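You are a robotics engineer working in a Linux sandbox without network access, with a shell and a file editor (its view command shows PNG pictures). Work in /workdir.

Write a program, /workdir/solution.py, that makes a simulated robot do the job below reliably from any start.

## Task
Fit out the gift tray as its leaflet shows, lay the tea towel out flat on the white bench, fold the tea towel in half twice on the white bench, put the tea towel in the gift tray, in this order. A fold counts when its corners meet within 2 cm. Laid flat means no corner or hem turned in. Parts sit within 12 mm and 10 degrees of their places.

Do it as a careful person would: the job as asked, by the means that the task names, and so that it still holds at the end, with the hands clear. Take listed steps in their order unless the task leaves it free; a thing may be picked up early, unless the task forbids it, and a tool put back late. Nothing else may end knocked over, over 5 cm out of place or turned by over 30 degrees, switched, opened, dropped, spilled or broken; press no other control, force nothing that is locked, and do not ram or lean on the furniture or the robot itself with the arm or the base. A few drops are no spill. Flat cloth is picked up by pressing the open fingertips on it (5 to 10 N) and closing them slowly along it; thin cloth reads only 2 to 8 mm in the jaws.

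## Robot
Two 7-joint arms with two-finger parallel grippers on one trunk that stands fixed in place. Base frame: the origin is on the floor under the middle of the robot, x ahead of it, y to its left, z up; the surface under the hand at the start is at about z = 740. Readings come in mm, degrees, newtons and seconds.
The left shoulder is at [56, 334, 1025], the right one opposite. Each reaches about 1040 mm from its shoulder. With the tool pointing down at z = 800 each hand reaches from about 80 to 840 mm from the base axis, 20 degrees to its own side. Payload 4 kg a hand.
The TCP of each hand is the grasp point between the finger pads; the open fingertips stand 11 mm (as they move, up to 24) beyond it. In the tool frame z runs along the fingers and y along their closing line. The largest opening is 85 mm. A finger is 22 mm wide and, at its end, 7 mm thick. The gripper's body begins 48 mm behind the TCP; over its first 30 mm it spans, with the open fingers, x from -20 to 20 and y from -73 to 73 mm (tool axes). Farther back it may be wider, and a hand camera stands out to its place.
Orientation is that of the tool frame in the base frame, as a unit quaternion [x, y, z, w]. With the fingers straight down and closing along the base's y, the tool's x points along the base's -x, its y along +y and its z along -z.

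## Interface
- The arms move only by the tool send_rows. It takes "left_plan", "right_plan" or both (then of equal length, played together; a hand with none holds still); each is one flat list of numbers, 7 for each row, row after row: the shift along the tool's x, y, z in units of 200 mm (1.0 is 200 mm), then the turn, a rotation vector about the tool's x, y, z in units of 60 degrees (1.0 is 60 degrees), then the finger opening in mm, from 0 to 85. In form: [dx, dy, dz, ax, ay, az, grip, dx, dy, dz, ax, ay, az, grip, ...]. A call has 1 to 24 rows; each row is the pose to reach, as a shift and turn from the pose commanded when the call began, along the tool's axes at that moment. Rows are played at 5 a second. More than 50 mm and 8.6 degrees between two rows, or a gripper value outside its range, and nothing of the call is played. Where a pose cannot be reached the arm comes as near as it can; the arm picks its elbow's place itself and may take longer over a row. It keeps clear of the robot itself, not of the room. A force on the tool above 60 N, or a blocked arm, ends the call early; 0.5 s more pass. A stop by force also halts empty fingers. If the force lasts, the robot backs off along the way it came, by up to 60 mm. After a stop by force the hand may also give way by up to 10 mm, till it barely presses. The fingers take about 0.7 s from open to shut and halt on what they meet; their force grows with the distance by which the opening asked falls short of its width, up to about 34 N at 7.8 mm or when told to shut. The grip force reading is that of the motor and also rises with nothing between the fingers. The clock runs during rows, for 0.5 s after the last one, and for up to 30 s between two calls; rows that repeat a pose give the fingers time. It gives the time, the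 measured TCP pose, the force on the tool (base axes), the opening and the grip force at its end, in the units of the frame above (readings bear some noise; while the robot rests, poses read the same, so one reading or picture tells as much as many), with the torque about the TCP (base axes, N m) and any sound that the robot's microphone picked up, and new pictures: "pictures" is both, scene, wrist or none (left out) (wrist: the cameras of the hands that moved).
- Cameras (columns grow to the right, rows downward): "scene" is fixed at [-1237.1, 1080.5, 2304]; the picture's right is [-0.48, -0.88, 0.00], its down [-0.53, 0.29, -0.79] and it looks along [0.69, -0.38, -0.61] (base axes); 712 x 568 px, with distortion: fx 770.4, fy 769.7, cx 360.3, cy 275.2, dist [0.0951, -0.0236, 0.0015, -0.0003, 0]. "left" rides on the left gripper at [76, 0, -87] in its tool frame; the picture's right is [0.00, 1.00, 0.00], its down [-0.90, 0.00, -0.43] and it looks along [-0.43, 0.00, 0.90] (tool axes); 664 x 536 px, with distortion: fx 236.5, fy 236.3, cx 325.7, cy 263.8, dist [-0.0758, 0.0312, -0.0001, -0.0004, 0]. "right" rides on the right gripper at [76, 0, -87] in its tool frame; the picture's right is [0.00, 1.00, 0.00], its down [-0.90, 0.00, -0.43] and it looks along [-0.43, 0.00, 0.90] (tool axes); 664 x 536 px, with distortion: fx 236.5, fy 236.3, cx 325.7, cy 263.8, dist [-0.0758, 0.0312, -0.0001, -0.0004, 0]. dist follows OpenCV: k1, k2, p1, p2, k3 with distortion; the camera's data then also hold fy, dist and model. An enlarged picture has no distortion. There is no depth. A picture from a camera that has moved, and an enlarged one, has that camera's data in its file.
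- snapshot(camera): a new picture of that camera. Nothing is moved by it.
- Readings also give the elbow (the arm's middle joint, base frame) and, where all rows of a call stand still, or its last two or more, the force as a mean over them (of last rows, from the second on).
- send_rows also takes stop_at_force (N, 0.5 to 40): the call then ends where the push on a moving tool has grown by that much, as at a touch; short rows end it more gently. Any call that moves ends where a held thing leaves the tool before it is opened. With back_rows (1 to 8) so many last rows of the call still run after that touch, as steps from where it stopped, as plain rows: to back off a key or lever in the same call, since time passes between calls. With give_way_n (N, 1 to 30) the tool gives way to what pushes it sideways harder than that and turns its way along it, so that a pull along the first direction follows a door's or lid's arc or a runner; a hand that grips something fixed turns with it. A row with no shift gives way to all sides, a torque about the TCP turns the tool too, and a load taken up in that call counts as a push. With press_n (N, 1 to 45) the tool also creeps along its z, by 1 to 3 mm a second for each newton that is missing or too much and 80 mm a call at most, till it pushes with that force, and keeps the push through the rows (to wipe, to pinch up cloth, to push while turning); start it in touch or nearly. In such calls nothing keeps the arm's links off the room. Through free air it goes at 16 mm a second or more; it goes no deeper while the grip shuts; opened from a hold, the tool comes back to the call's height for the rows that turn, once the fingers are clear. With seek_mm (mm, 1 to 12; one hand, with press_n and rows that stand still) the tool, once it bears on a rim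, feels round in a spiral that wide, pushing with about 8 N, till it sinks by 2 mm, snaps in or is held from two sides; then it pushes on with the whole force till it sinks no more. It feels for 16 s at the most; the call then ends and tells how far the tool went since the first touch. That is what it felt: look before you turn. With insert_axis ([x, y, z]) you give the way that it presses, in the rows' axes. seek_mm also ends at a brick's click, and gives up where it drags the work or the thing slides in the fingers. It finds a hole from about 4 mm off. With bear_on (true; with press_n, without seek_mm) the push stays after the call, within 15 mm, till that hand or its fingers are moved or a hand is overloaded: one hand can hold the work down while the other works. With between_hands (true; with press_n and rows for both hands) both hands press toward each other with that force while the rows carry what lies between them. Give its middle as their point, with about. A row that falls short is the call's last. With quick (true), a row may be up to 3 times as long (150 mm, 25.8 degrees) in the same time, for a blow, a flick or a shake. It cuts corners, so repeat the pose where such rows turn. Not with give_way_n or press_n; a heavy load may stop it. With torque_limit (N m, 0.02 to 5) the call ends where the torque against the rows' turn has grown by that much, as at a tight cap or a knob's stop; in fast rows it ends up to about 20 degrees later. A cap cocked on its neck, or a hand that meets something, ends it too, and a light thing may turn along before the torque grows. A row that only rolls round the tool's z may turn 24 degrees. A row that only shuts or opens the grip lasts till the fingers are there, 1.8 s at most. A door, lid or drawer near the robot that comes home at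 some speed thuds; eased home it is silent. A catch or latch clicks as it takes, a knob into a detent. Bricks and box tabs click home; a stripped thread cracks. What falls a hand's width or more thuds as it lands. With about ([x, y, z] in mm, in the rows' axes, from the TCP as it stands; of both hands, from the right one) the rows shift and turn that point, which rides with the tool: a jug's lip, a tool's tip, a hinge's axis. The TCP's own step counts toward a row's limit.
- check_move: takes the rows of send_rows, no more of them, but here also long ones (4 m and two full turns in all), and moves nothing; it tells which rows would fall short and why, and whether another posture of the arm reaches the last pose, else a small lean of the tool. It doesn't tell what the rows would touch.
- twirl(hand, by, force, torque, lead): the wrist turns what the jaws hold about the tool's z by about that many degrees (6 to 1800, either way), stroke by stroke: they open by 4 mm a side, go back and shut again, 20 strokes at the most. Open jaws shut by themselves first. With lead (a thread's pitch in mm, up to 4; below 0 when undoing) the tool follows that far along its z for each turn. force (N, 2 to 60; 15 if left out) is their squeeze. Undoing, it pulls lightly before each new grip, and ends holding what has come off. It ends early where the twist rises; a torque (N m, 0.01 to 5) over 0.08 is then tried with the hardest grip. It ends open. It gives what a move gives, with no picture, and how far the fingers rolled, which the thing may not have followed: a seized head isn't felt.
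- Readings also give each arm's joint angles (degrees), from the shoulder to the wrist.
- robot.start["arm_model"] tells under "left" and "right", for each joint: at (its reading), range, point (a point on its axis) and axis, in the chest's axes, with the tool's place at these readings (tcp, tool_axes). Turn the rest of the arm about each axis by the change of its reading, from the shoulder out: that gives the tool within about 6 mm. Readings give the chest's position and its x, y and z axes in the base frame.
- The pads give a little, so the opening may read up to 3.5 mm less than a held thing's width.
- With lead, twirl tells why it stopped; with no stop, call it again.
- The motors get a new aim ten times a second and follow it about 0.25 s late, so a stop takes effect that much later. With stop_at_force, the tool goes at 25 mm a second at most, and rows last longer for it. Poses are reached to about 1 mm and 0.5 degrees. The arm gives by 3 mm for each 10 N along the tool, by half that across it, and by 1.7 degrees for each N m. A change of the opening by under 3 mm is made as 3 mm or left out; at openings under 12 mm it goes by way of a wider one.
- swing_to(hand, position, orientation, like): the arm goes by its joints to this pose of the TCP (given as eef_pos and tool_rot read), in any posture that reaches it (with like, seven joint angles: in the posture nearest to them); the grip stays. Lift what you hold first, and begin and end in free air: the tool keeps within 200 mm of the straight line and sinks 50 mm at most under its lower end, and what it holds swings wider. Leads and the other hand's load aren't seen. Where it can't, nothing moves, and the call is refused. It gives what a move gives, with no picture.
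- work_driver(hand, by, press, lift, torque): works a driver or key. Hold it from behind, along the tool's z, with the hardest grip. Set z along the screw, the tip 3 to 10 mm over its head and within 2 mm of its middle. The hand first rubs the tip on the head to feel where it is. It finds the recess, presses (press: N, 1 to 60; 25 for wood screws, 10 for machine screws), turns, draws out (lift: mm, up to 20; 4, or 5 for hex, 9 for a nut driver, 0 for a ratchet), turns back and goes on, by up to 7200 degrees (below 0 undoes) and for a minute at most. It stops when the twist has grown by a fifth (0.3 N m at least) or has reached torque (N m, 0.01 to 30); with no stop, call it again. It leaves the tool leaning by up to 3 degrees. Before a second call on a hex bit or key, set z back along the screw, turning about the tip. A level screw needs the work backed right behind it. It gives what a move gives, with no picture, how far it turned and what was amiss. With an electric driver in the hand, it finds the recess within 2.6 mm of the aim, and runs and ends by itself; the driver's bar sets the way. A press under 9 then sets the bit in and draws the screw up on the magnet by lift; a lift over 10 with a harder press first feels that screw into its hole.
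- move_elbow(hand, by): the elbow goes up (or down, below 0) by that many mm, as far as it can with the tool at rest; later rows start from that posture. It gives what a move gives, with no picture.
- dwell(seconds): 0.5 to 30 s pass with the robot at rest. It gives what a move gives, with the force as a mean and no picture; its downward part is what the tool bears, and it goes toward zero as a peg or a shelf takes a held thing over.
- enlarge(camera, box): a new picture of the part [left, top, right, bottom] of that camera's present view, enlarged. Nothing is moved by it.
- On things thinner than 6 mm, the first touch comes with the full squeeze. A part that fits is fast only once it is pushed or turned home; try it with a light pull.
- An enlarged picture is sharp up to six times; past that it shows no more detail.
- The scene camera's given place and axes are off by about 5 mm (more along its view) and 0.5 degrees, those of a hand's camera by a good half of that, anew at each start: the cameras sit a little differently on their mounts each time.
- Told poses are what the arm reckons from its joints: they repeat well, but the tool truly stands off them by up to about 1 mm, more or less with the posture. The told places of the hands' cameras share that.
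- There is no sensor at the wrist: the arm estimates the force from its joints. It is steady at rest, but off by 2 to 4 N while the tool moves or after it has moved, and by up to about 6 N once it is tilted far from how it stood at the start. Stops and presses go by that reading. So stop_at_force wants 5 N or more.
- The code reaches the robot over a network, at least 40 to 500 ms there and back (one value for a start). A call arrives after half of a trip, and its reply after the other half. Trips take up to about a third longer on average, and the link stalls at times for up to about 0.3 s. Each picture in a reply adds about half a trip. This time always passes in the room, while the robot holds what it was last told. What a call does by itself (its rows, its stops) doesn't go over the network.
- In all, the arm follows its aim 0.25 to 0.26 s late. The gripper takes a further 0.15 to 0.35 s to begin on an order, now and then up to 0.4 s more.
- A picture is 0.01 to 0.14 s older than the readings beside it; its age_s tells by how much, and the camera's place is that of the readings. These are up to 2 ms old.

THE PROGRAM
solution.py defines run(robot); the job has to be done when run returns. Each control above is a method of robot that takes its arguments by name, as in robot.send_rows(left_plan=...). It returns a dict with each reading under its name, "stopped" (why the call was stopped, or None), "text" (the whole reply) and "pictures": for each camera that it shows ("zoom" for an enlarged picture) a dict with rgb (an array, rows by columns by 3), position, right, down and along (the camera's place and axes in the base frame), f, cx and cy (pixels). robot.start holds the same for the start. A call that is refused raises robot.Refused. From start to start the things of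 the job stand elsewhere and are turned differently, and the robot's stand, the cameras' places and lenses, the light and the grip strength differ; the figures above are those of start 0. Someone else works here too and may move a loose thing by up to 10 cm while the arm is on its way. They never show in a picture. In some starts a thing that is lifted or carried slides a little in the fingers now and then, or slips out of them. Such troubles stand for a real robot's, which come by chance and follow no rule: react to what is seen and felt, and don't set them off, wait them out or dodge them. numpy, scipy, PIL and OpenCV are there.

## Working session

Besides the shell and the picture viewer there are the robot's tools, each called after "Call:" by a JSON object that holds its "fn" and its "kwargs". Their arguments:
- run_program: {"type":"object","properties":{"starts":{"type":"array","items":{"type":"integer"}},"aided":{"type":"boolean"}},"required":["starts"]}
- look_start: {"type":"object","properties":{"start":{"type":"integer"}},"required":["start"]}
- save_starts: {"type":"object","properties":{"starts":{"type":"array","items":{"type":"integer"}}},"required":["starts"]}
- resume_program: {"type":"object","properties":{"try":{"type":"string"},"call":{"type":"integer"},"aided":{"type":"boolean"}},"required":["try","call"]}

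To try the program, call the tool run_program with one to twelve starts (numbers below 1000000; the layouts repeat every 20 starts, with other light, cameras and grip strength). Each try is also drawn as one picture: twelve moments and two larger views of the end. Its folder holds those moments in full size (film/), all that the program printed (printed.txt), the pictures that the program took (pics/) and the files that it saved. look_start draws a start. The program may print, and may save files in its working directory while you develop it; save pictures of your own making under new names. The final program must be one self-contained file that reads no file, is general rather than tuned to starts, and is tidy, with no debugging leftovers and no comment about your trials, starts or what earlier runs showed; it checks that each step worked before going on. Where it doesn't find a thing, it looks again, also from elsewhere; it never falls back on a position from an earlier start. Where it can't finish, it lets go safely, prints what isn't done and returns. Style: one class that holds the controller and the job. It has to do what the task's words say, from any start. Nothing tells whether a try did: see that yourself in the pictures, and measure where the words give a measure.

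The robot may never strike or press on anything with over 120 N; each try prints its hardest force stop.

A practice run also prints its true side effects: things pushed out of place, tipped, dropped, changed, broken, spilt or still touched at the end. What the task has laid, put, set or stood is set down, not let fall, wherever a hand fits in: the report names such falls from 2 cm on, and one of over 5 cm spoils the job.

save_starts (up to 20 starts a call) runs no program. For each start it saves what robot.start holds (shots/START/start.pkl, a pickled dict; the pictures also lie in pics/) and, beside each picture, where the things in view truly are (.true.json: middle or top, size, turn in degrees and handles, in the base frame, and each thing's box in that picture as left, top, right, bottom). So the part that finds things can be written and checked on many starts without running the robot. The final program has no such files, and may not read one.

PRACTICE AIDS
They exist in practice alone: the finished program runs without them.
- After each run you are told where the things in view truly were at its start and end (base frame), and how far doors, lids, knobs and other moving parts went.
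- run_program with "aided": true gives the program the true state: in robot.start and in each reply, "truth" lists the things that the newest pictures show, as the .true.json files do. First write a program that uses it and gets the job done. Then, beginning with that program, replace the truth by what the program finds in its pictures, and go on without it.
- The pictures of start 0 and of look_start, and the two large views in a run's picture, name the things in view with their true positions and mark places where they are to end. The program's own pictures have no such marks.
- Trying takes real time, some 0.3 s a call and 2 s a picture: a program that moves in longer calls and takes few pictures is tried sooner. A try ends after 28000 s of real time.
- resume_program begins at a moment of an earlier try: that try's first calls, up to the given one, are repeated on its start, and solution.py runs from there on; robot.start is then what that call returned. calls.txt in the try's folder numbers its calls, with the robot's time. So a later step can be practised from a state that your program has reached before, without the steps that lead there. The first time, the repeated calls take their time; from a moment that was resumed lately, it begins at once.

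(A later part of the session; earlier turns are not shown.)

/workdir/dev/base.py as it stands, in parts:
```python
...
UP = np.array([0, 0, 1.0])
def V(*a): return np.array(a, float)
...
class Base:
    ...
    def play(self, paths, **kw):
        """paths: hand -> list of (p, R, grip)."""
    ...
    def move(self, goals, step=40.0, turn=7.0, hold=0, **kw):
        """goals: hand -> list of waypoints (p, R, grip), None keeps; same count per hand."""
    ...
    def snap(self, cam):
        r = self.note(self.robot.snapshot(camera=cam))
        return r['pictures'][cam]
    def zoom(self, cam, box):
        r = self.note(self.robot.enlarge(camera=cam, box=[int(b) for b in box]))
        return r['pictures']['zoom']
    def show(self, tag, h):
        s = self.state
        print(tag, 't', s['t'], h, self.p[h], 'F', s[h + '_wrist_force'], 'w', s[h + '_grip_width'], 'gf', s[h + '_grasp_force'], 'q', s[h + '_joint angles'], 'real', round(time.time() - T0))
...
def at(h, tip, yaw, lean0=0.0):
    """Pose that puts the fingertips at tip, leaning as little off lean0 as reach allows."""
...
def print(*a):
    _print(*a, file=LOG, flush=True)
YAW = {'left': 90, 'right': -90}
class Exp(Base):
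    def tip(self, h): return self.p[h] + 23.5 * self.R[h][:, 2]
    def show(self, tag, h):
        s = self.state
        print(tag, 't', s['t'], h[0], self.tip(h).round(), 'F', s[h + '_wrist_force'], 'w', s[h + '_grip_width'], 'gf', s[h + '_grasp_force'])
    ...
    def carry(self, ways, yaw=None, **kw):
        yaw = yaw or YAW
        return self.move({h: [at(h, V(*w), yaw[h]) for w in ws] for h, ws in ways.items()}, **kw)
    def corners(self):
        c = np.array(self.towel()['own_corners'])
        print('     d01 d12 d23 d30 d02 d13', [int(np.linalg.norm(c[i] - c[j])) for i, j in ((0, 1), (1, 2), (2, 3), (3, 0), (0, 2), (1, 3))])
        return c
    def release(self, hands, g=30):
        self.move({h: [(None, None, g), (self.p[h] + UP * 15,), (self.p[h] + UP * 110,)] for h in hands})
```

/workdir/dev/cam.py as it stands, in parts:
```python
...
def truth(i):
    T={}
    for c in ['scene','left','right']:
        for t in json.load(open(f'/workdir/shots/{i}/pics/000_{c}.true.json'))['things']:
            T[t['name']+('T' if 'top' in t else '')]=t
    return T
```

View /workdir/v/m.png

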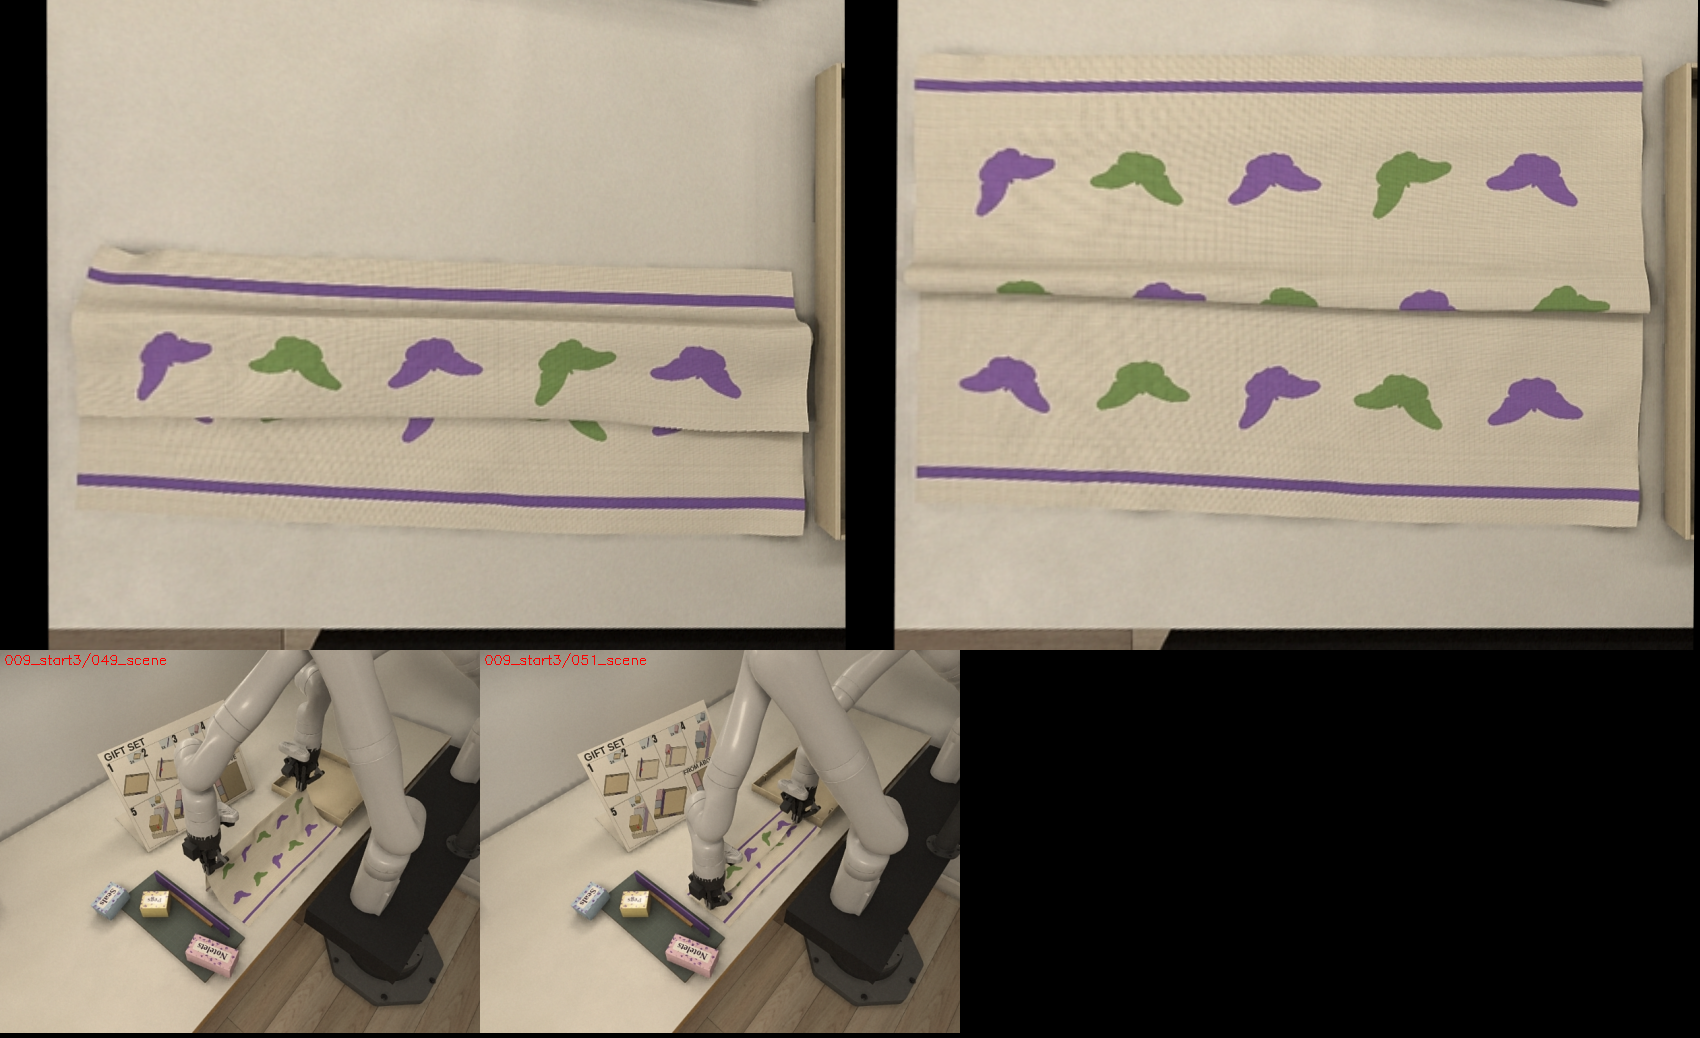

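```bash
cd /workdir; ls; ls dev runs; cat dev/base.py
```

```text
dev
pics
runs
shots
solution.py
start0
v
dev:
base.py
cam.py
e1.py
e2.py
e3.py
e4.py
e5.py
e6.py
e7.py
kin.py
last.sh
mont.py
orth.py

runs:
002_start3
003_start3
004_start0
004_start1
004_start13
004_start17
005_start0
005_start11
005_start17
005_start3
006_start3
007_start3
008_start3
009_start3
import time, pickle, json
import cv2
import numpy as np
from scipy.spatial.transform import Rotation as Rot
np.set_printoptions(precision=1, suppress=True, linewidth=200)
UP = np.array([0, 0, 1.0])
def V(*a): return np.array(a, float)
def unit(v):
    v = np.asarray(v, float); return v / max(np.linalg.norm(v), 1e-9)
def down(yaw=0.0, lean=0.0, roll=0.0):
    """Tool pointing down, turned by yaw about the vertical; lean tips the fingers forward (away from the camera side)."""
    return (Rot.from_euler('z', yaw, degrees=True) * Rot.from_euler('y', 180 - lean, degrees=True)* Rot.from_euler('x', roll, degrees=True)).as_matrix()

class Base:
    def __init__(self, robot):
        self.robot = robot
        self.p, self.R, self.grip = {}, {}, {}
        self.note(robot.start)
        for h in ('left', 'right'):
            self.grip[h] = min(85.0, robot.start[h + '_grip_width']) * (robot.start[h + '_grip_width'] > 12)
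        self.n = 0
    def note(self, r):
        self.last = r
        if 'truth' in r: self.truth = r['truth']
        if 'left_eef_pos' in r:
            self.state = r
            for h in ('left', 'right'):
                self.p[h] = np.array(r[h + '_eef_pos'], float)
                self.R[h] = Rot.from_quat(r[h + '_tool_rot']).as_matrix()
        return r
    def thing(self, name):
        c = [t for t in self.truth if t['name'] == name and 'centre' in t]
        return c[0] if c else None
    def play(self, paths, **kw):
        """paths: hand -> list of (p, R, grip)."""
        n = max(len(v) for v in paths.values())
        r = None
        for i in range(0, n, 24):
            plans = {}
            for h, path in paths.items():
                path = list(path) + [path[-1]] * (n - len(path))
                rows = []
                for p, R, g in path[i:i + 24]:
                    rows += list(self.R[h].T @ (p - self.p[h]) / 200) + list(Rot.from_matrix(self.R[h].T @ R).as_rotvec(degrees=True) / 60) + [float(np.clip(g, 0, 85))]
                    self.grip[h] = g
                plans[h + '_plan'] = [float(x) for x in rows]
            r = self.note(self.robot.send_rows(pictures='none', **plans, **kw))
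            if r['stopped']:
                print('  stopped:', r['stopped'][:80]); break
            if i + 24 < n and any(np.linalg.norm(self.p[h] - path[min(i + 23, len(path) - 1)][0]) > 9 for h, path in paths.items()):
                print('  fell short'); break
        return r
    def move(self, goals, step=40.0, turn=7.0, hold=0, **kw):
        """goals: hand -> list of waypoints (p, R, grip), None keeps; same count per hand."""
        paths = {h: [] for h in goals}
        cur = {h: (self.p[h], self.R[h], self.grip[h]) for h in goals}
        for k in range(max(len(v) for v in goals.values())):
            nxt = {}
            for h, w in goals.items():
                w = w[min(k, len(w) - 1)]
                w = tuple(w) + (None,) * (3 - len(w))
                nxt[h] = tuple(c if x is None else (np.asarray(x, float)) for c, x in zip(cur[h], w))
            n = 1
            for h in goals:
                rv = Rot.from_matrix(cur[h][1].T @ nxt[h][1]).magnitude() * 57.3
                n = max(n, int(np.ceil(np.linalg.norm(nxt[h][0] - cur[h][0]) / step)), int(np.ceil(rv / turn)))
            for h in goals:
                rv = Rot.from_matrix(cur[h][1].T @ nxt[h][1]).as_rotvec()
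                for i in range(1, n + 1):
                    s = i / n
                    paths[h].append((cur[h][0] + s * (nxt[h][0] - cur[h][0]), cur[h][1] @ Rot.from_rotvec(s * rv).as_matrix(), float(nxt[h][2])))
            cur = nxt
        for h in goals: paths[h] += [paths[h][-1]] * hold
        r = self.play(paths, **kw)
        for h in goals:
            e = np.linalg.norm(self.p[h] - cur[h][0])
            if e > 5 and not kw: print('  short', h, round(e, 1), self.p[h], cur[h][0], r['text'].split('t: ')[0][:300])
        return r
    def go(self, h, p=None, R=None, g=None, **kw):
        return self.move({h: [(p, R, g)]}, **kw)
    def snap(self, cam):
        r = self.note(self.robot.snapshot(camera=cam))
        return r['pictures'][cam]
    def zoom(self, cam, box):
        r = self.note(self.robot.enlarge(camera=cam, box=[int(b) for b in box]))
        return r['pictures']['zoom']
    def show(self, tag, h):
        s = self.state
        print(tag, 't', s['t'], h, self.p[h], 'F', s[h + '_wrist_force'], 'w', s[h + '_grip_width'], 'gf', s[h + '_grasp_force'], 'q', s[h + '_joint angles'], 'real', round(time.time() - T0))
    def towel(self):
        t = self.thing('tea towel')
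        if t: print('   towel', np.array(t['own_corners'],int).tolist(), t['lies_open'], 'top', t['top_z'])
        return t
T0 = time.time()
SH = {'left': V(60, 330, 1025), 'right': V(60, -330, 1025)}
def fits(h, p, R):
    w = p - 310 * R[:, 2] - SH[h]
    d = np.linalg.norm(w)
    if not 262 < d < 712: return False
    a = (421 ** 2 - 314 ** 2 + d * d) / (2 * d)
    u = w / d
    e = a * u + np.sqrt(max(421 ** 2 - a * a, 0)) * unit(UP - u[2] * u)
    return unit(w - e) @ R[:, 2] > np.cos(np.radians(108))
def at(h, tip, yaw, lean0=0.0):
    """Pose that puts the fingertips at tip, leaning as little off lean0 as reach allows."""
    for dl in sorted(range(-80, 81, 2), key=abs):
        R = down(yaw, lean0 + dl)
        p = tip - 23.5 * R[:, 2]
        if fits(h, p, R): return p, R
    print('no reach', h, tip, yaw)
    R = down(yaw, lean0)
    return tip - 23.5 * R[:, 2], R
LOG = open('log.txt', 'w')
_print = print
def print(*a):
    _print(*a, file=LOG, flush=True)
YAW = {'left': 90, 'right': -90}
class Exp(Base):
    def tip(self, h): return self.p[h] + 23.5 * self.R[h][:, 2]
    def show(self, tag, h):
        s = self.state
        print(tag, 't', s['t'], h[0], self.tip(h).round(), 'F', s[h + '_wrist_force'], 'w', s[h + '_grip_width'], 'gf', s[h + '_grasp_force'])
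    def pinch(self, spots, opening=30, steps=3, press=7, z=740):
        up = {}
        for h, (xy, yaw) in spots.items():
            p, R = at(h, V(xy[0], xy[1], z + 8), yaw)
            p = p + UP * 11 * abs(R[2, 0])
            up[h] = [(p + UP * 90, R, opening), (p, R, opening)]
        self.move(up)
        r = self.play({h: [(self.p[h], self.R[h], opening)] * 4 + [(self.p[h], self.R[h], g) for g in np.linspace(opening, 0, steps + 1)[1:]] + [(self.p[h], self.R[h], 0)] for h in spots}, press_n=press)
        for h in spots: self.show('pinched', h)
    def top(self, x, y, z=1130, h='left', box=None):
        self.go(h, *at(h, V(x, y, z - 24), 0, 0), 85)
        return self.zoom(h, box or [140, 20, 520, 310])
    def carry(self, ways, yaw=None, **kw):
        yaw = yaw or YAW
        return self.move({h: [at(h, V(*w), yaw[h]) for w in ws] for h, ws in ways.items()}, **kw)
    def corners(self):
        c = np.array(self.towel()['own_corners'])
        print('     d01 d12 d23 d30 d02 d13', [int(np.linalg.norm(c[i] - c[j])) for i, j in ((0, 1), (1, 2), (2, 3), (3, 0), (0, 2), (1, 3))])
        return c
    def release(self, hands, g=30):
        self.move({h: [(None, None, g), (self.p[h] + UP * 15,), (self.p[h] + UP * 110,)] for h in hands})
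```

```bash
cd /workdir; cat dev/e7.py; cat dev/cam.py; cat dev/last.sh; cat dev/orth.py; cat dev/mont.py; cat dev/kin.py
```

```text
class Job(Exp):
    def both(self, way, yl, yr, **k): return self.carry({'right': [(x, yr, z) for x, z in way], 'left': [(x, yl, z) for x, z in way]}, **k)
    def view(self):
        self.carry({'right': [(400, 0, 950)], 'left': [(400, 420, 1080)]})
        self.zoom('left', [170, 0, 490, 290]); return self.corners()
    def run(self):
        X, Y = 185, 155
        yl, yr = 583, 188
        self.pinch({'right': (V(430, yr), -90), 'left': (V(430, yl), 90)}, 46, 3)
        self.both([(400, 790), (385, 840)], yl + 3, yr - 2, step=20, hold=2)
        self.snap('scene'); self.corners()
        self.both([(385, 820), (345, 775), (315, 746)], yl + 3, yr - 2, step=15)
        self.snap('scene'); self.corners()
        self.release(self.p, 30)
        c = self.view()
        far = c[np.argsort(c[:, 0])[2:]]; far = far[np.argsort(far[:, 1])]
        spots = {'right': far[0, :2] + V(-11, 16), 'left': far[1, :2] + V(-11, -16)}
        self.move({h: [at(h, V(*s, 830), YAW[h]) + (0,), at(h, V(*s, 748), YAW[h])] for h, s in spots.items()})
        ends = {'right': V(515, 168 + 14), 'left': V(515, 608 - 14)}
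        rows = {h: [(self.p[h], self.R[h], 0)] * 4 + [(self.p[h] + V(*(ends[h] - spots[h]) * s, 0), self.R[h], 0) for s in np.linspace(0, 1, 11)[1:]] for h in spots}
        self.play(rows, press_n=6)
        self.show('wiped', 'left'); self.show('wiped', 'right')
        self.move({h: [(self.p[h] + UP * 110,)] for h in self.p})
        self.view()
def run(robot):
    Job(robot).run()
import numpy as np, cv2, json, pickle
def load(path):
    d=json.load(open(path.replace('.png','.json')))
    d={k:(np.array(v) if isinstance(v,list) else v) for k,v in d.items()}
    d['rgb']=cv2.imread(path)[:,:,::-1].copy()
    return d
def project(c,P):
    P=np.asarray(P,float)-c['position']
    z=P@c['along']; x=P@c['right']/z; y=P@c['down']/z
    if 'dist' in c:
        k1,k2,p1,p2,k3=c['dist']; r2=x*x+y*y; s=1+k1*r2+k2*r2**2+k3*r2**3
        x,y=x*s+2*p1*x*y+p2*(r2+2*x*x), y*s+p1*(r2+2*y*y)+2*p2*x*y
    return np.stack([c['f']*x+c['cx'],c.get('fy',c['f'])*y+c['cy']],-1)
def ortho(c,x0,x1,y0,y1,z,res=1.0):
    X,Y=np.meshgrid(np.arange(x1,x0,-res),np.arange(y1,y0,-res),indexing='ij')
    uv=project(c,np.stack([X,Y,np.full_like(X,z)],-1)).astype(np.float32)
    return cv2.remap(np.ascontiguousarray(c['rgb']),uv[...,0],uv[...,1],cv2.INTER_LINEAR)
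def truth(i):
    T={}
    for c in ['scene','left','right']:
        for t in json.load(open(f'/workdir/shots/{i}/pics/000_{c}.true.json'))['things']:
            T[t['name']+('T' if 'top' in t else '')]=t
    return T
#!/bin/bash
# usage: last.sh cols width
cd /workdir; d=$(ls -d runs/* | tail -1); echo $d; cut -c1-140 $d/log.txt; python3 dev/mont.py v/m.png ${1:-3} ${2:-480} $(ls $d/pics/*.png | grep -v /000_)
import sys,glob
from cam import *
d=sorted(glob.glob('/workdir/runs/*'))[-1]
x0,x1,y0,y1,res,cols=[float(a) for a in sys.argv[1:7]]; cols=int(cols)
ims=[ortho(load(f),x0,x1,y0,y1,741,res)[...,::-1] for f in sorted(glob.glob(d+'/pics/*zoom.png'))]
while len(ims)%cols: ims.append(ims[0]*0)
cv2.imwrite('/workdir/v/m.png',np.vstack([np.hstack(ims[i:i+cols]) for i in range(0,len(ims),cols)]))
import sys,cv2,numpy as np,glob
def mont(files,out,cols=3,w=600):
    ims=[]
    for f in files:
        im=cv2.imread(f) if isinstance(f,str) else f
        h=int(w*0.81)
        s=min(w/im.shape[1],h/im.shape[0])
        im2=cv2.resize(im,None,fx=s,fy=s,interpolation=cv2.INTER_AREA)
        c=np.zeros((h,w,3),np.uint8); c[:im2.shape[0],:im2.shape[1]]=im2[:h,:w]
        if isinstance(f,str): cv2.putText(c,'/'.join(f.split('/')[-3:]).replace('pics/','').replace('.png',''),(4,14),0,0.45,(0,0,255),1)
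        ims.append(c)
    while len(ims)%cols: ims.append(ims[0]*0)
    cv2.imwrite(out,np.vstack([np.hstack(ims[i:i+cols]) for i in range(0,len(ims),cols)]))
if __name__=='__main__':
    mont(sys.argv[4:],sys.argv[1],int(sys.argv[2]),int(sys.argv[3]))
import numpy as np, pickle
from scipy.spatial.transform import Rotation as Rot
from scipy.optimize import least_squares
d=pickle.load(open('/workdir/shots/0/start.pkl','rb'))
def fk(h,q):
    m=d['arm_model'][h]; R=np.eye(3); t=np.zeros(3); pts=[]
    for a,p,q0,qi in zip(m['axis'],m['point'],m['at'],q):
        pts.append(R@np.array(p)+t)
        Ri=Rot.from_rotvec(np.array(a)/np.linalg.norm(a)*np.radians(qi-q0)).as_matrix()
        t=t+R@(np.array(p)-Ri@p); R=R@Ri
    c=np.array(d['chest position'])
    return R@np.array(m['tcp'])+t+c, R@np.array(m['tool_axes']).T, np.array(pts)+c
if __name__=='__main__':
    np.set_printoptions(precision=2,suppress=True)
    for h in ('left','right'):
        for q in ([0,20,0,90,0,70,0],[0,20,0,90,0,70,90],[30,20,0,90,0,70,90],[0,0,0,2,0,0,0]):
            p,R,pts=fk(h,q); print(h,q,p,'x',R[:,0],'z',R[:,2]); 
        print(pts)
    print(fk('right',[-33.5, 36.1, -91.1, 117.9, 34.0, 21.6, 175.4])[2])
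```

View /workdir/start0/pics/000_scene.png

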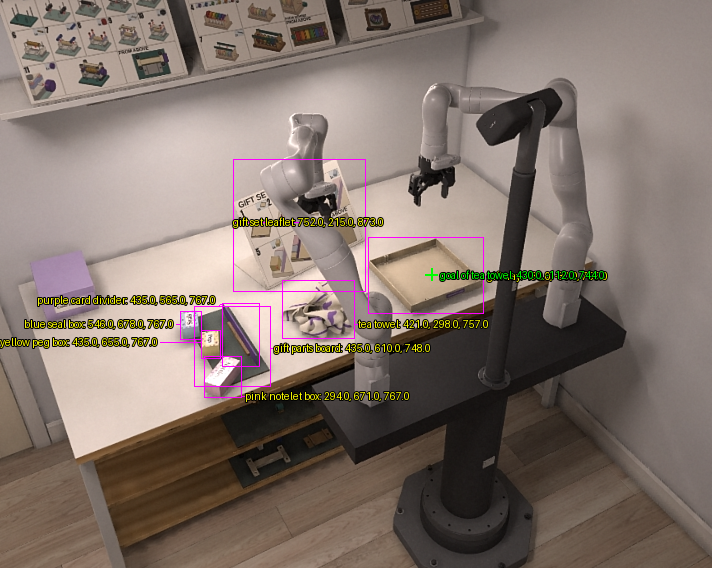

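```bash
cd /workdir/dev; python3 -c "
from cam import *
T=truth(0)
for k,v in T.items(): print(k,{a:b for a,b in v.items() if a!='name'})
for i in range(20):
    T=truth(i)
    s=''
    for k in T:
        if 'centre' in T[k] and any(w in k for w in ['tray','divider','pink','blue','yellow','board','towel','leaflet']): s+=' %s %s %s|'%(k.split()[-2][:4],np.array(T[k]['centre'][:2],int).tolist(),round(T[k].get('yaw_deg',T[k].get('turn',0))))
    print(i,s)
"; ls ../runs/002_start3/pics; ls ../v
```

```text
purple card divider {'centre': [435.0, 565.0, 767.0], 'size': [3.0, 263.0, 42.0], 'yaw': -90.0, 'tilt': 0, 'foot_top_z': [746.0, 788.0], 'box': [605, 201, 679, 303]}
pink notelet box {'centre': [294.0, 671.0, 767.0], 'size': [50.0, 110.0, 42.0], 'yaw': 38.0, 'tilt': 0, 'foot_top_z': [746.0, 788.0]}
blue seal box {'centre': [546.0, 678.0, 767.0], 'size': [50.0, 75.0, 42.0], 'yaw': -105.0, 'tilt': 0, 'foot_top_z': [746.0, 788.0], 'box': [643, 267, 678, 307]}
yellow peg box {'centre': [435.0, 655.0, 767.0], 'size': [50.0, 65.0, 42.0], 'yaw': 71.0, 'tilt': 0, 'foot_top_z': [746.0, 788.0]}
tea towel {'centre': [421.0, 298.0, 757.0], 'corners': [[311.0, 245.0, 741.0], [557.0, 193.0, 749.0], [468.0, 415.0, 747.0], [368.0, 391.0, 753.0]], 'top_z': 796.0, 'own_corners': [[379.0, 374.0, 741.0], [311.0, 245.0, 741.0], [547.0, 250.0, 741.0], [455.0, 422.0, 741.0]], 'lies_open': 0.27, 'box': [439, 160, 575, 291]}
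white benchT {'top': [630.0, 230.0, 740.0], 'size': [1690.0, 790.0], 'yaw': -90.0}
gift trayT {'top': [430.0, -112.0, 744.0], 'size': [200.0, 264.0], 'yaw': -90.0}
gift tray {'centre': [430.0, -80.0, 755.0], 'size': [270.0, 270.0, 30.0], 'yaw': -90.0, 'tilt': 0, 'foot_top_z': [740.0, 770.0], 'box': [218, 151, 393, 298]}
gift set leaflet {'centre': [752.0, 215.0, 873.0], 'size': [420.0, 193.0, 265.0], 'yaw': -77.0, 'tilt': 0, 'foot_top_z': [740.0, 1005.0], 'box': [341, 306, 603, 512]}
gift parts board {'centre': [435.0, 610.0, 748.0], 'size': [140.0, 320.0, 16.0], 'yaw': -90.0, 'tilt': 0, 'foot_top_z': [740.0, 756.0], 'box': [584, 157, 683, 302]}
0  card [435, 565] 0| note [294, 671] 0| seal [546, 678] 0| peg [435, 655] 0| tea [421, 298] 0| gift [430, -80] 0| set [752, 215] 0| part [435, 610] 0|
1  card [385, 515] 0| note [223, 636] 0| seal [555, 630] 0| peg [328, 617] 0| tea [463, 239] 0| set [674, 243] 0| gift [380, -130] 0| part [385, 560] 0|
2  card [387, 601] 0| note [252, 705] 0| seal [545, 705] 0| peg [338, 694] 0| tea [399, 358] 0| gift [380, -30] 0| part [389, 646] 0|
3  card [390, 653] 0| note [252, 717] 0| seal [549, 777] 0| peg [455, 711] 0| tea [476, 426] 0| gift [380, 20] 0| set [683, 383] 0| part [390, 698] 0|
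4  card [420, 568] 0| note [321, 677] 0| seal [567, 687] 0| peg [436, 644] 0| tea [547, 297] 0| gift [430, -80] 0| set [716, 154] 0| part [422, 613] 0|
5  card [485, 558] 0| note [344, 643] 0| seal [580, 651] 0| peg [496, 635] 0| tea [596, 299] 0| gift [480, -80] 0| set [805, 221] 0| part [485, 603] 0|
6  card [385, 515] 0| note [256, 636] 0| seal [500, 592] 0| peg [397, 592] 0| tea [479, 261] 0| gift [380, -130] 0| set [681, 163] 0| part [385, 560] 0|
7  card [385, 515] 0| note [257, 634] 0| seal [543, 641] 0| peg [397, 592] 0| tea [511, 217] 0| gift [380, -130] 0| set [665, 109] 0| part [385, 560] 0|
8  card [433, 514] 0| note [326, 581] 0| seal [523, 626] 0| peg [437, 592] 0| tea [479, 272] 0| set [681, 237] 0| gift [430, -130] 0| part [428, 559] 0|
9  card [387, 651] 0| note [267, 740] 0| seal [505, 750] 0| peg [366, 705] 0| tea [412, 384] 0| gift [380, 20] 0| set [658, 377] 0| part [388, 696] 0|
10  card [410, 594] 0| note [257, 692] 0| seal [546, 733] 0| peg [441, 702] 0| tea [506, 337] 0| gift [380, -30] 0| part [403, 638] 0| set [669, 287] 0|
11  card [498, 581] 0| note [386, 673] 0| seal [637, 655] 0| peg [510, 682] 0| tea [563, 305] 0| gift [480, -80] 0| set [805, 112] 0| part [496, 626] 0|
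12  card [423, 514] 0| note [304, 635] 0| seal [513, 581] 0| peg [414, 640] 0| tea [542, 261] 0| set [712, 171] 0| gift [430, -130] 0| part [424, 559] 0|
13  card [431, 511] 0| note [330, 603] 0| seal [547, 563] 0| peg [449, 586] 0| tea [495, 286] 0| gift [430, -130] 0| set [750, 177] 0| part [435, 555] 0|
14  card [395, 527] 0| note [271, 624] 0| seal [509, 607] 0| peg [419, 606] 0| tea [472, 266] 0| gift [380, -130] 0| set [685, 143] 0| part [394, 572] 0|
15  card [506, 668] 0| note [375, 786] 0| seal [608, 724] 0| peg [518, 745] 0| tea [489, 368] 0| gift [480, 20] 0| part [506, 713] 0|
16  card [435, 615] 0| note [276, 703] 0| seal [567, 671] 0| peg [453, 716] 0| tea [518, 319] 0| gift [430, -30] 0| set [660, 361] 0| part [435, 660] 0|
17  card [453, 518] 0| note [305, 628] 0| seal [602, 574] 0| peg [472, 568] 0| tea [457, 187] 0| gift [430, -130] 0| set [746, 218] 0| part [452, 563] 0|
18  card [420, 527] 0| note [310, 588] 0| seal [545, 638] 0| peg [427, 628] 0| tea [391, 265] 0| set [662, 79] 0| gift [380, -130] 0| part [414, 571] 0|
19  card [397, 614] 0| note [293, 722] 0| seal [536, 697] 0| peg [415, 690] 0| tea [412, 359] 0| gift [380, -30] 0| set [677, 318] 0| part [401, 659] 0|
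000_left.json
000_left.png
000_right.json
000_right.png
000_scene.json
000_scene.png
001_zoom.json
001_zoom.png
002_zoom.json
002_zoom.png
003_zoom.json
003_zoom.png
004_zoom.json
004_zoom.png
005_zoom.json
005_zoom.png
m.png
m2.png
sc0.png
sc1.png
sc2.png
sc3.png
```

```bash
cd /workdir; python3 dev/mont.py v/m.png 3 560 runs/002_start3/pics/00[1-5]_zoom.png; cat dev/e5.py; cat dev/e6.py | head -60
```

```text
class Job(Exp):
    def lay(self, opening, centre, mode, steps):
        X, Y = 185, 155
        c = self.corners(); near = c[np.argsort(c[:, 0])[:2]]; near = near[np.argsort(near[:, 1])]
        self.pinch({'right': (near[0, :2] + V(centre, 17), -90), 'left': (near[1, :2] + V(centre, -17), 90)}, opening, steps)
        d = (self.tip('left')[1] - self.tip('right')[1]) / 2 + 1
        d = 204
        yl, yr = Y + 238 + d, Y + 238 - d
        def both(way, **k): return self.carry({'right': [(x, yr, z) for x, z in way], 'left': [(x, yl, z) for x, z in way]}, **k)
        both([(X + 60, 800), (X + 150, 1070), (X - 20, 1070), (X - 20, 1010)], step=35)
        self.show('edge', 'left'); self.show('edge', 'right'); c = self.corners()
        end = X + 300 - (20 if mode == 3 else 0)
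        both([(X + 30, 970), (X + 200, 810), (end - 5, 765), (end, 758 if mode == 2 else 744)], step=25)
        self.show('laid', 'left'); self.corners()
        hands = list(self.p)
        if mode == 2:
            self.move({h: [(self.p[h] + V(10, 0, 0), None, 24), (self.p[h] + V(15, 0, 5),), (self.p[h] + V(15, 0, 110),)] for h in hands})
        else:
            rows = {h: [(self.p[h], self.R[h], 0)] * 3 + [(self.p[h] + V(g / 2, 0, 0), self.R[h], g) for g in (opening / 2, opening)] for h in hands}
            if mode == 3:
                for h in hands: rows[h] += [(self.p[h] + V(opening / 2 + s, 0, 0), self.R[h], opening) for s in (5, 10, 15, 20)]
            self.play(rows, press_n=4)
            self.move({h: [(self.p[h] + V(0, 0, 15),), (self.p[h] + V(0, 0, 110),)] for h in hands})
        self.carry({'right': [(400, -20, 1000)], 'left': [(X + 220, Y + 260, 1080)]})
        self.zoom('left', [170, 0, 490, 290])
        print('variant', opening, centre, mode)
    def run(self):
        self.carry({'left': [(405, 415, 1080)]})
        for v in [(30, 3, 2, 1), (30, 3, 1, 2), (20, 17, 3, 2), (24, 0, 2, 1), (24, 12, 3, 1)]:
            self.lay(*v)
        self.corners()
def run(robot):
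    Job(robot).run()
class Job(Exp):
    def test(self, x, y, opening, steps, press=7):
        h = 'left'
        print('variant', x, y, opening, steps, press)
        self.pinch({h: (V(x, y), 90)}, opening, steps, press)
        p = self.p[h]
        self.go(h, p + UP * 20); self.show('lifted', h)
        self.zoom(h, [266, 240, 386, 340])
        self.go(h, p + UP * 2)
        self.play({h: [(self.p[h], self.R[h], 0)] * 2 + [(self.p[h], self.R[h], opening)]}, press_n=5)
        self.move({h: [(self.p[h] + V(0, 0, 25),)]})
        self.zoom(h, [246, 180, 406, 313])
    def run(self):
        def hem(y): return 218 + (y - 167) / 43.6
        self.go('left', *at('left', V(260, 500, 850), 90))
        for y, c, o, s, f in [(585, 3, 30, 3, 7), (500, 10, 30, 3, 7), (420, 19, 24, 1, 7), (340, 19, 24, 3, 7), (260, 14, 16, 2, 7), (190, 15, 30, 1, 7), (230, 150, 20, 2, 7), (380, 150, 30, 1, 7), (530, 150, 24, 2, 10)]:
            self.test(hem(y) + c, y, o, s, f)
        self.top(185 + 200, 155 + 235)
def run(robot):
    Job(robot).run()
```

View /workdir/v/m.png

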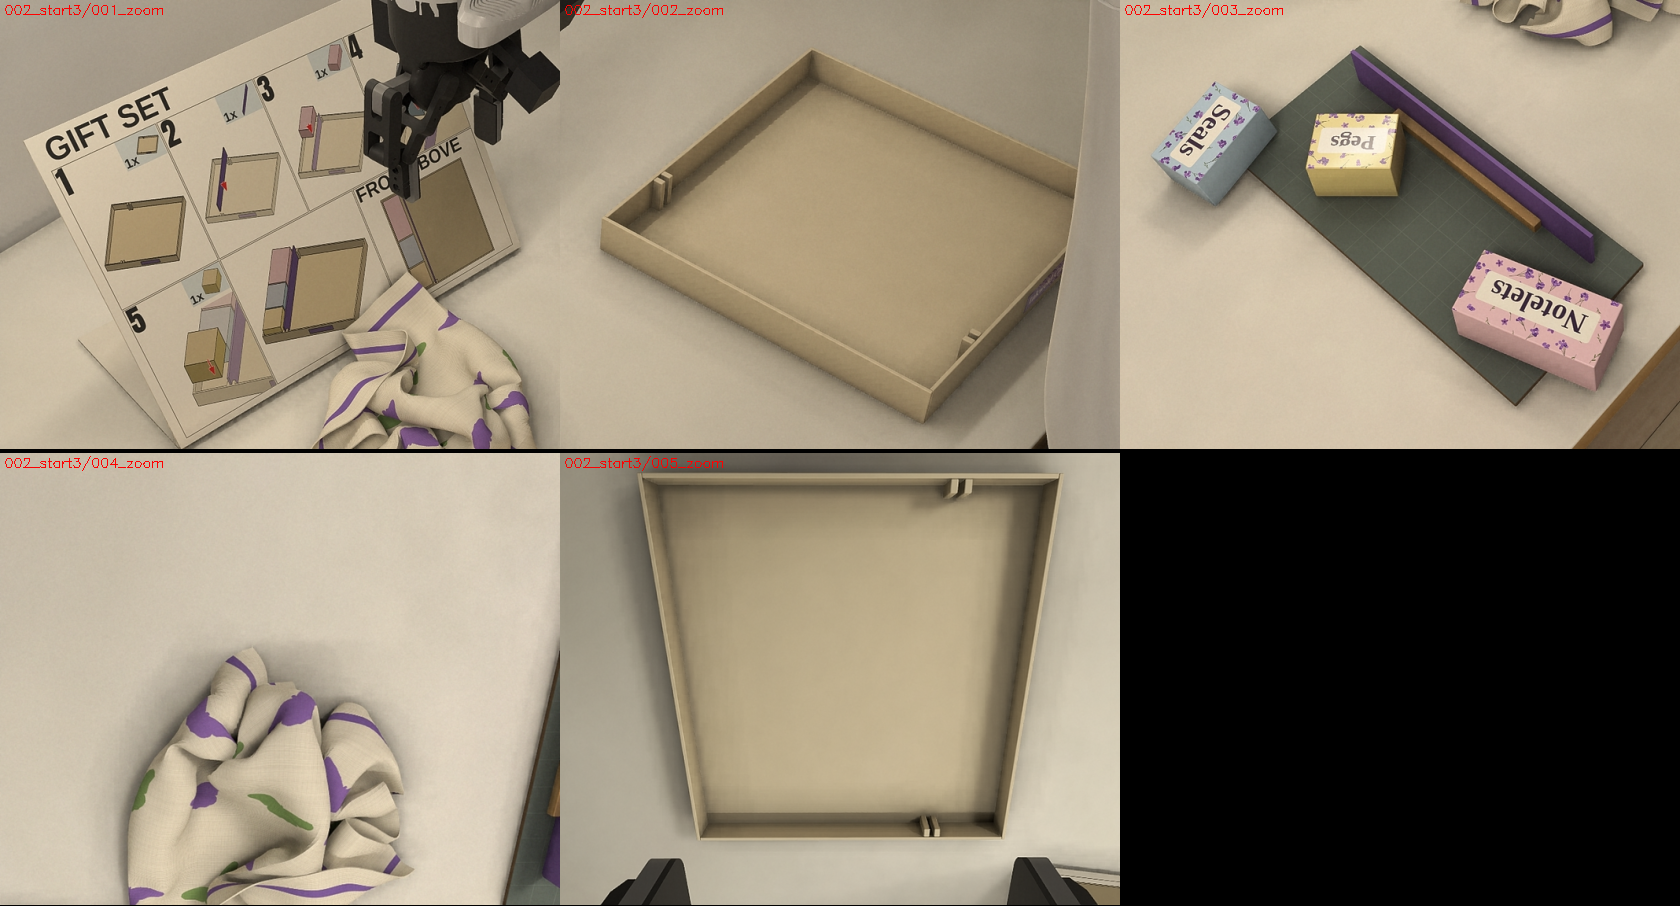

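```bash
cd /workdir; sed -n 15,24p runs/005_start3/calls.txt | cut -c1-150; cat > dev/e8.py <<'EOF'
class Job(Exp):
    def both(self, way, yl, yr, **k): return self.carry({'right': [(x, yr, z) for x, z in way], 'left': [(x, yl, z) for x, z in way]}, **k)
    def view(self):
        self.carry({'right': [(400, 0, 950)], 'left': [(400, 420, 1080)]})
        self.zoom('left', [170, 0, 490, 290]); return self.corners()
    def wipe(self, spots, ends, press=6):
        self.move({h: [at(h, V(*s, 830), YAW[h]) + (0,), at(h, V(*s, 748), YAW[h])] for h, s in spots.items()})
        n = int(max(np.linalg.norm(ends[h] - spots[h]) for h in spots) / 12) + 2
        rows = {h: [(self.p[h], self.R[h], 0)] * 4 + [(self.p[h] + V(*(ends[h] - spots[h]) * s, 0), self.R[h], 0) for s in np.linspace(0, 1, n)[1:]] for h in spots}
        self.play(rows, press_n=press)
        for h in spots: self.show('wiped', h)
        self.move({h: [(self.p[h] + UP * 110,)] for h in spots})
    def run(self):
        X, Y = 185, 155
        self.show('start', 'left'); self.show('start', 'right')
        d = np.linalg.norm(self.tip('left') - self.tip('right')) / 2
        yl, yr = Y + 238 + d, Y + 238 - d
        self.both([(X + 330, 1070)], yl, yr, step=30, hold=3)
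        self.snap('scene'); self.corners()
        self.both([(X + 320, 1035), (X + 250, 1000), (X + 10, 790), (X - 35, 765)], yl, yr, step=25)
        self.show('end', 'left'); self.show('end', 'right')
        self.snap('scene'); self.corners()
        self.release(self.p, 40)
        c = self.view()
        far = c[np.argsort(c[:, 0])[2:]]; far = far[np.argsort(far[:, 1])]
        spots = {'right': far[0, :2] + V(-13, 16), 'left': far[1, :2] + V(-13, -16)}
        self.wipe(spots, {h: V(X + 320, s[1]) for h, s in spots.items()})
        self.view()
def run(robot):
    Job(robot).run()
EOF
cat dev/base.py dev/e8.py > solution.py
```

```text
15 53.1 s send_rows
16 53.3 s snapshot
17 55.7 s send_rows
18 68.2 s send_rows
19 71.6 s send_rows
20 71.7 s snapshot
21 76.2 s send_rows
22 78.4 s send_rows
23 81.3 s send_rows
24 83.2 s send_rows
```

Call:
{"fn": "resume_program", "kwargs": {"try": "005_start3", "call": 19, "aided": true}}

```text
start 3: the program ran to its end; ended at 97 s after 12 calls; force stops 0; side effects: none; picture: runs/010_start3/film.png
truly, at the start (base frame, mm): purple card divider middle [390.0, 653.0, 767.0], turned -90.0 degrees; pink notelet box middle [252.0, 717.0, 767.0], turned -72.0 degrees; blue seal box middle [549.0, 777.0, 766.0], turned 9.0 degrees; yellow peg box middle [455.0, 711.0, 767.0], turned -50.0 degrees; tea towel middle [476.0, 426.0, 760.0], its own corners [[461.0, 511.0, 741.0], [356.0, 417.0, 741.0], [591.0, 390.0, 754.0], [513.0, 546.0, 756.0]], 27% lying open; white bench top [580.0, 330.0, 740.0], turned -90.0 degrees; gift tray top [380.0, -12.0, 744.0], turned -90.0 degrees; gift tray middle [380.0, 20.0, 755.0], turned -90.0 degrees; gift set leaflet middle [683.0, 383.0, 873.0], turned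 -98.0 degrees; gift parts board middle [390.0, 698.0, 748.0], turned -90.0 degrees
truly, at the end (base frame, mm): purple card divider middle [390.0, 653.0, 767.0], turned -90.0 degrees; pink notelet box middle [252.0, 717.0, 767.0], turned -72.0 degrees; blue seal box middle [549.0, 777.0, 766.0], turned 9.0 degrees; yellow peg box middle [455.0, 711.0, 767.0], turned -50.0 degrees; tea towel middle [361.0, 393.0, 741.0], its own corners [[519.0, 607.0, 741.0], [517.0, 175.0, 741.0], [205.0, 182.0, 741.0], [205.0, 609.0, 742.0]], 100% lying open; white bench top [580.0, 330.0, 740.0], turned -90.0 degrees; gift tray top [380.0, -12.0, 744.0], turned -90.0 degrees; gift tray middle [380.0, 20.0, 755.0], turned -90.0 degrees; gift set leaflet middle [683.0, 383.0, 873.0], turned -98.0 degrees
```

```bash
cd /workdir; bash dev/last.sh 2 640
```

```text
runs/010_start3
start t 71.6 l [ 485.  586. 1080.] F [-0.5, 1.4, -1.5] w 2.0 gf 38.2
start t 71.6 r [ 484.  206. 1076.] F [0.0, -0.5, 1.2] w 2.4 gf 7.5
   towel [[501, 603, 829], [452, 181, 801], [501, 189, 1061], [515, 588, 1097]] 0.2 top 1101.0
     d01 d12 d23 d30 d02 d13 [425, 264, 400, 268, 474, 507]
end t 78.6 l [149. 583. 766.] F [-0.5, 0.9, -0.9] w 2.0 gf 37.9
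end t 78.6 r [149. 204. 765.] F [0.2, -0.2, 0.6] w 2.4 gf 7.6
   towel [[377, 610, 741], [419, 174, 741], [135, 187, 763], [149, 588, 793]] 0.84 top 797.0
     d01 d12 d23 d30 d02 d13 [438, 285, 402, 234, 487, 496]
   towel [[378, 609, 741], [419, 175, 741], [115, 171, 741], [167, 538, 639]] 0.86 top 756.0
     d01 d12 d23 d30 d02 d13 [435, 304, 384, 244, 510, 453]
wiped t 92.3 r [505. 192. 742.] F [-1.3, -0.6, 8.4] w 0.0 gf 27.8
wiped t 92.3 l [505. 594. 742.] F [-2.2, 0.7, 5.3] w 0.0 gf 31.0
   towel [[519, 607, 741], [517, 175, 741], [205, 182, 741], [205, 609, 742]] 1.0 top 748.0
     d01 d12 d23 d30 d02 d13 [432, 312, 427, 314, 528, 534]
```

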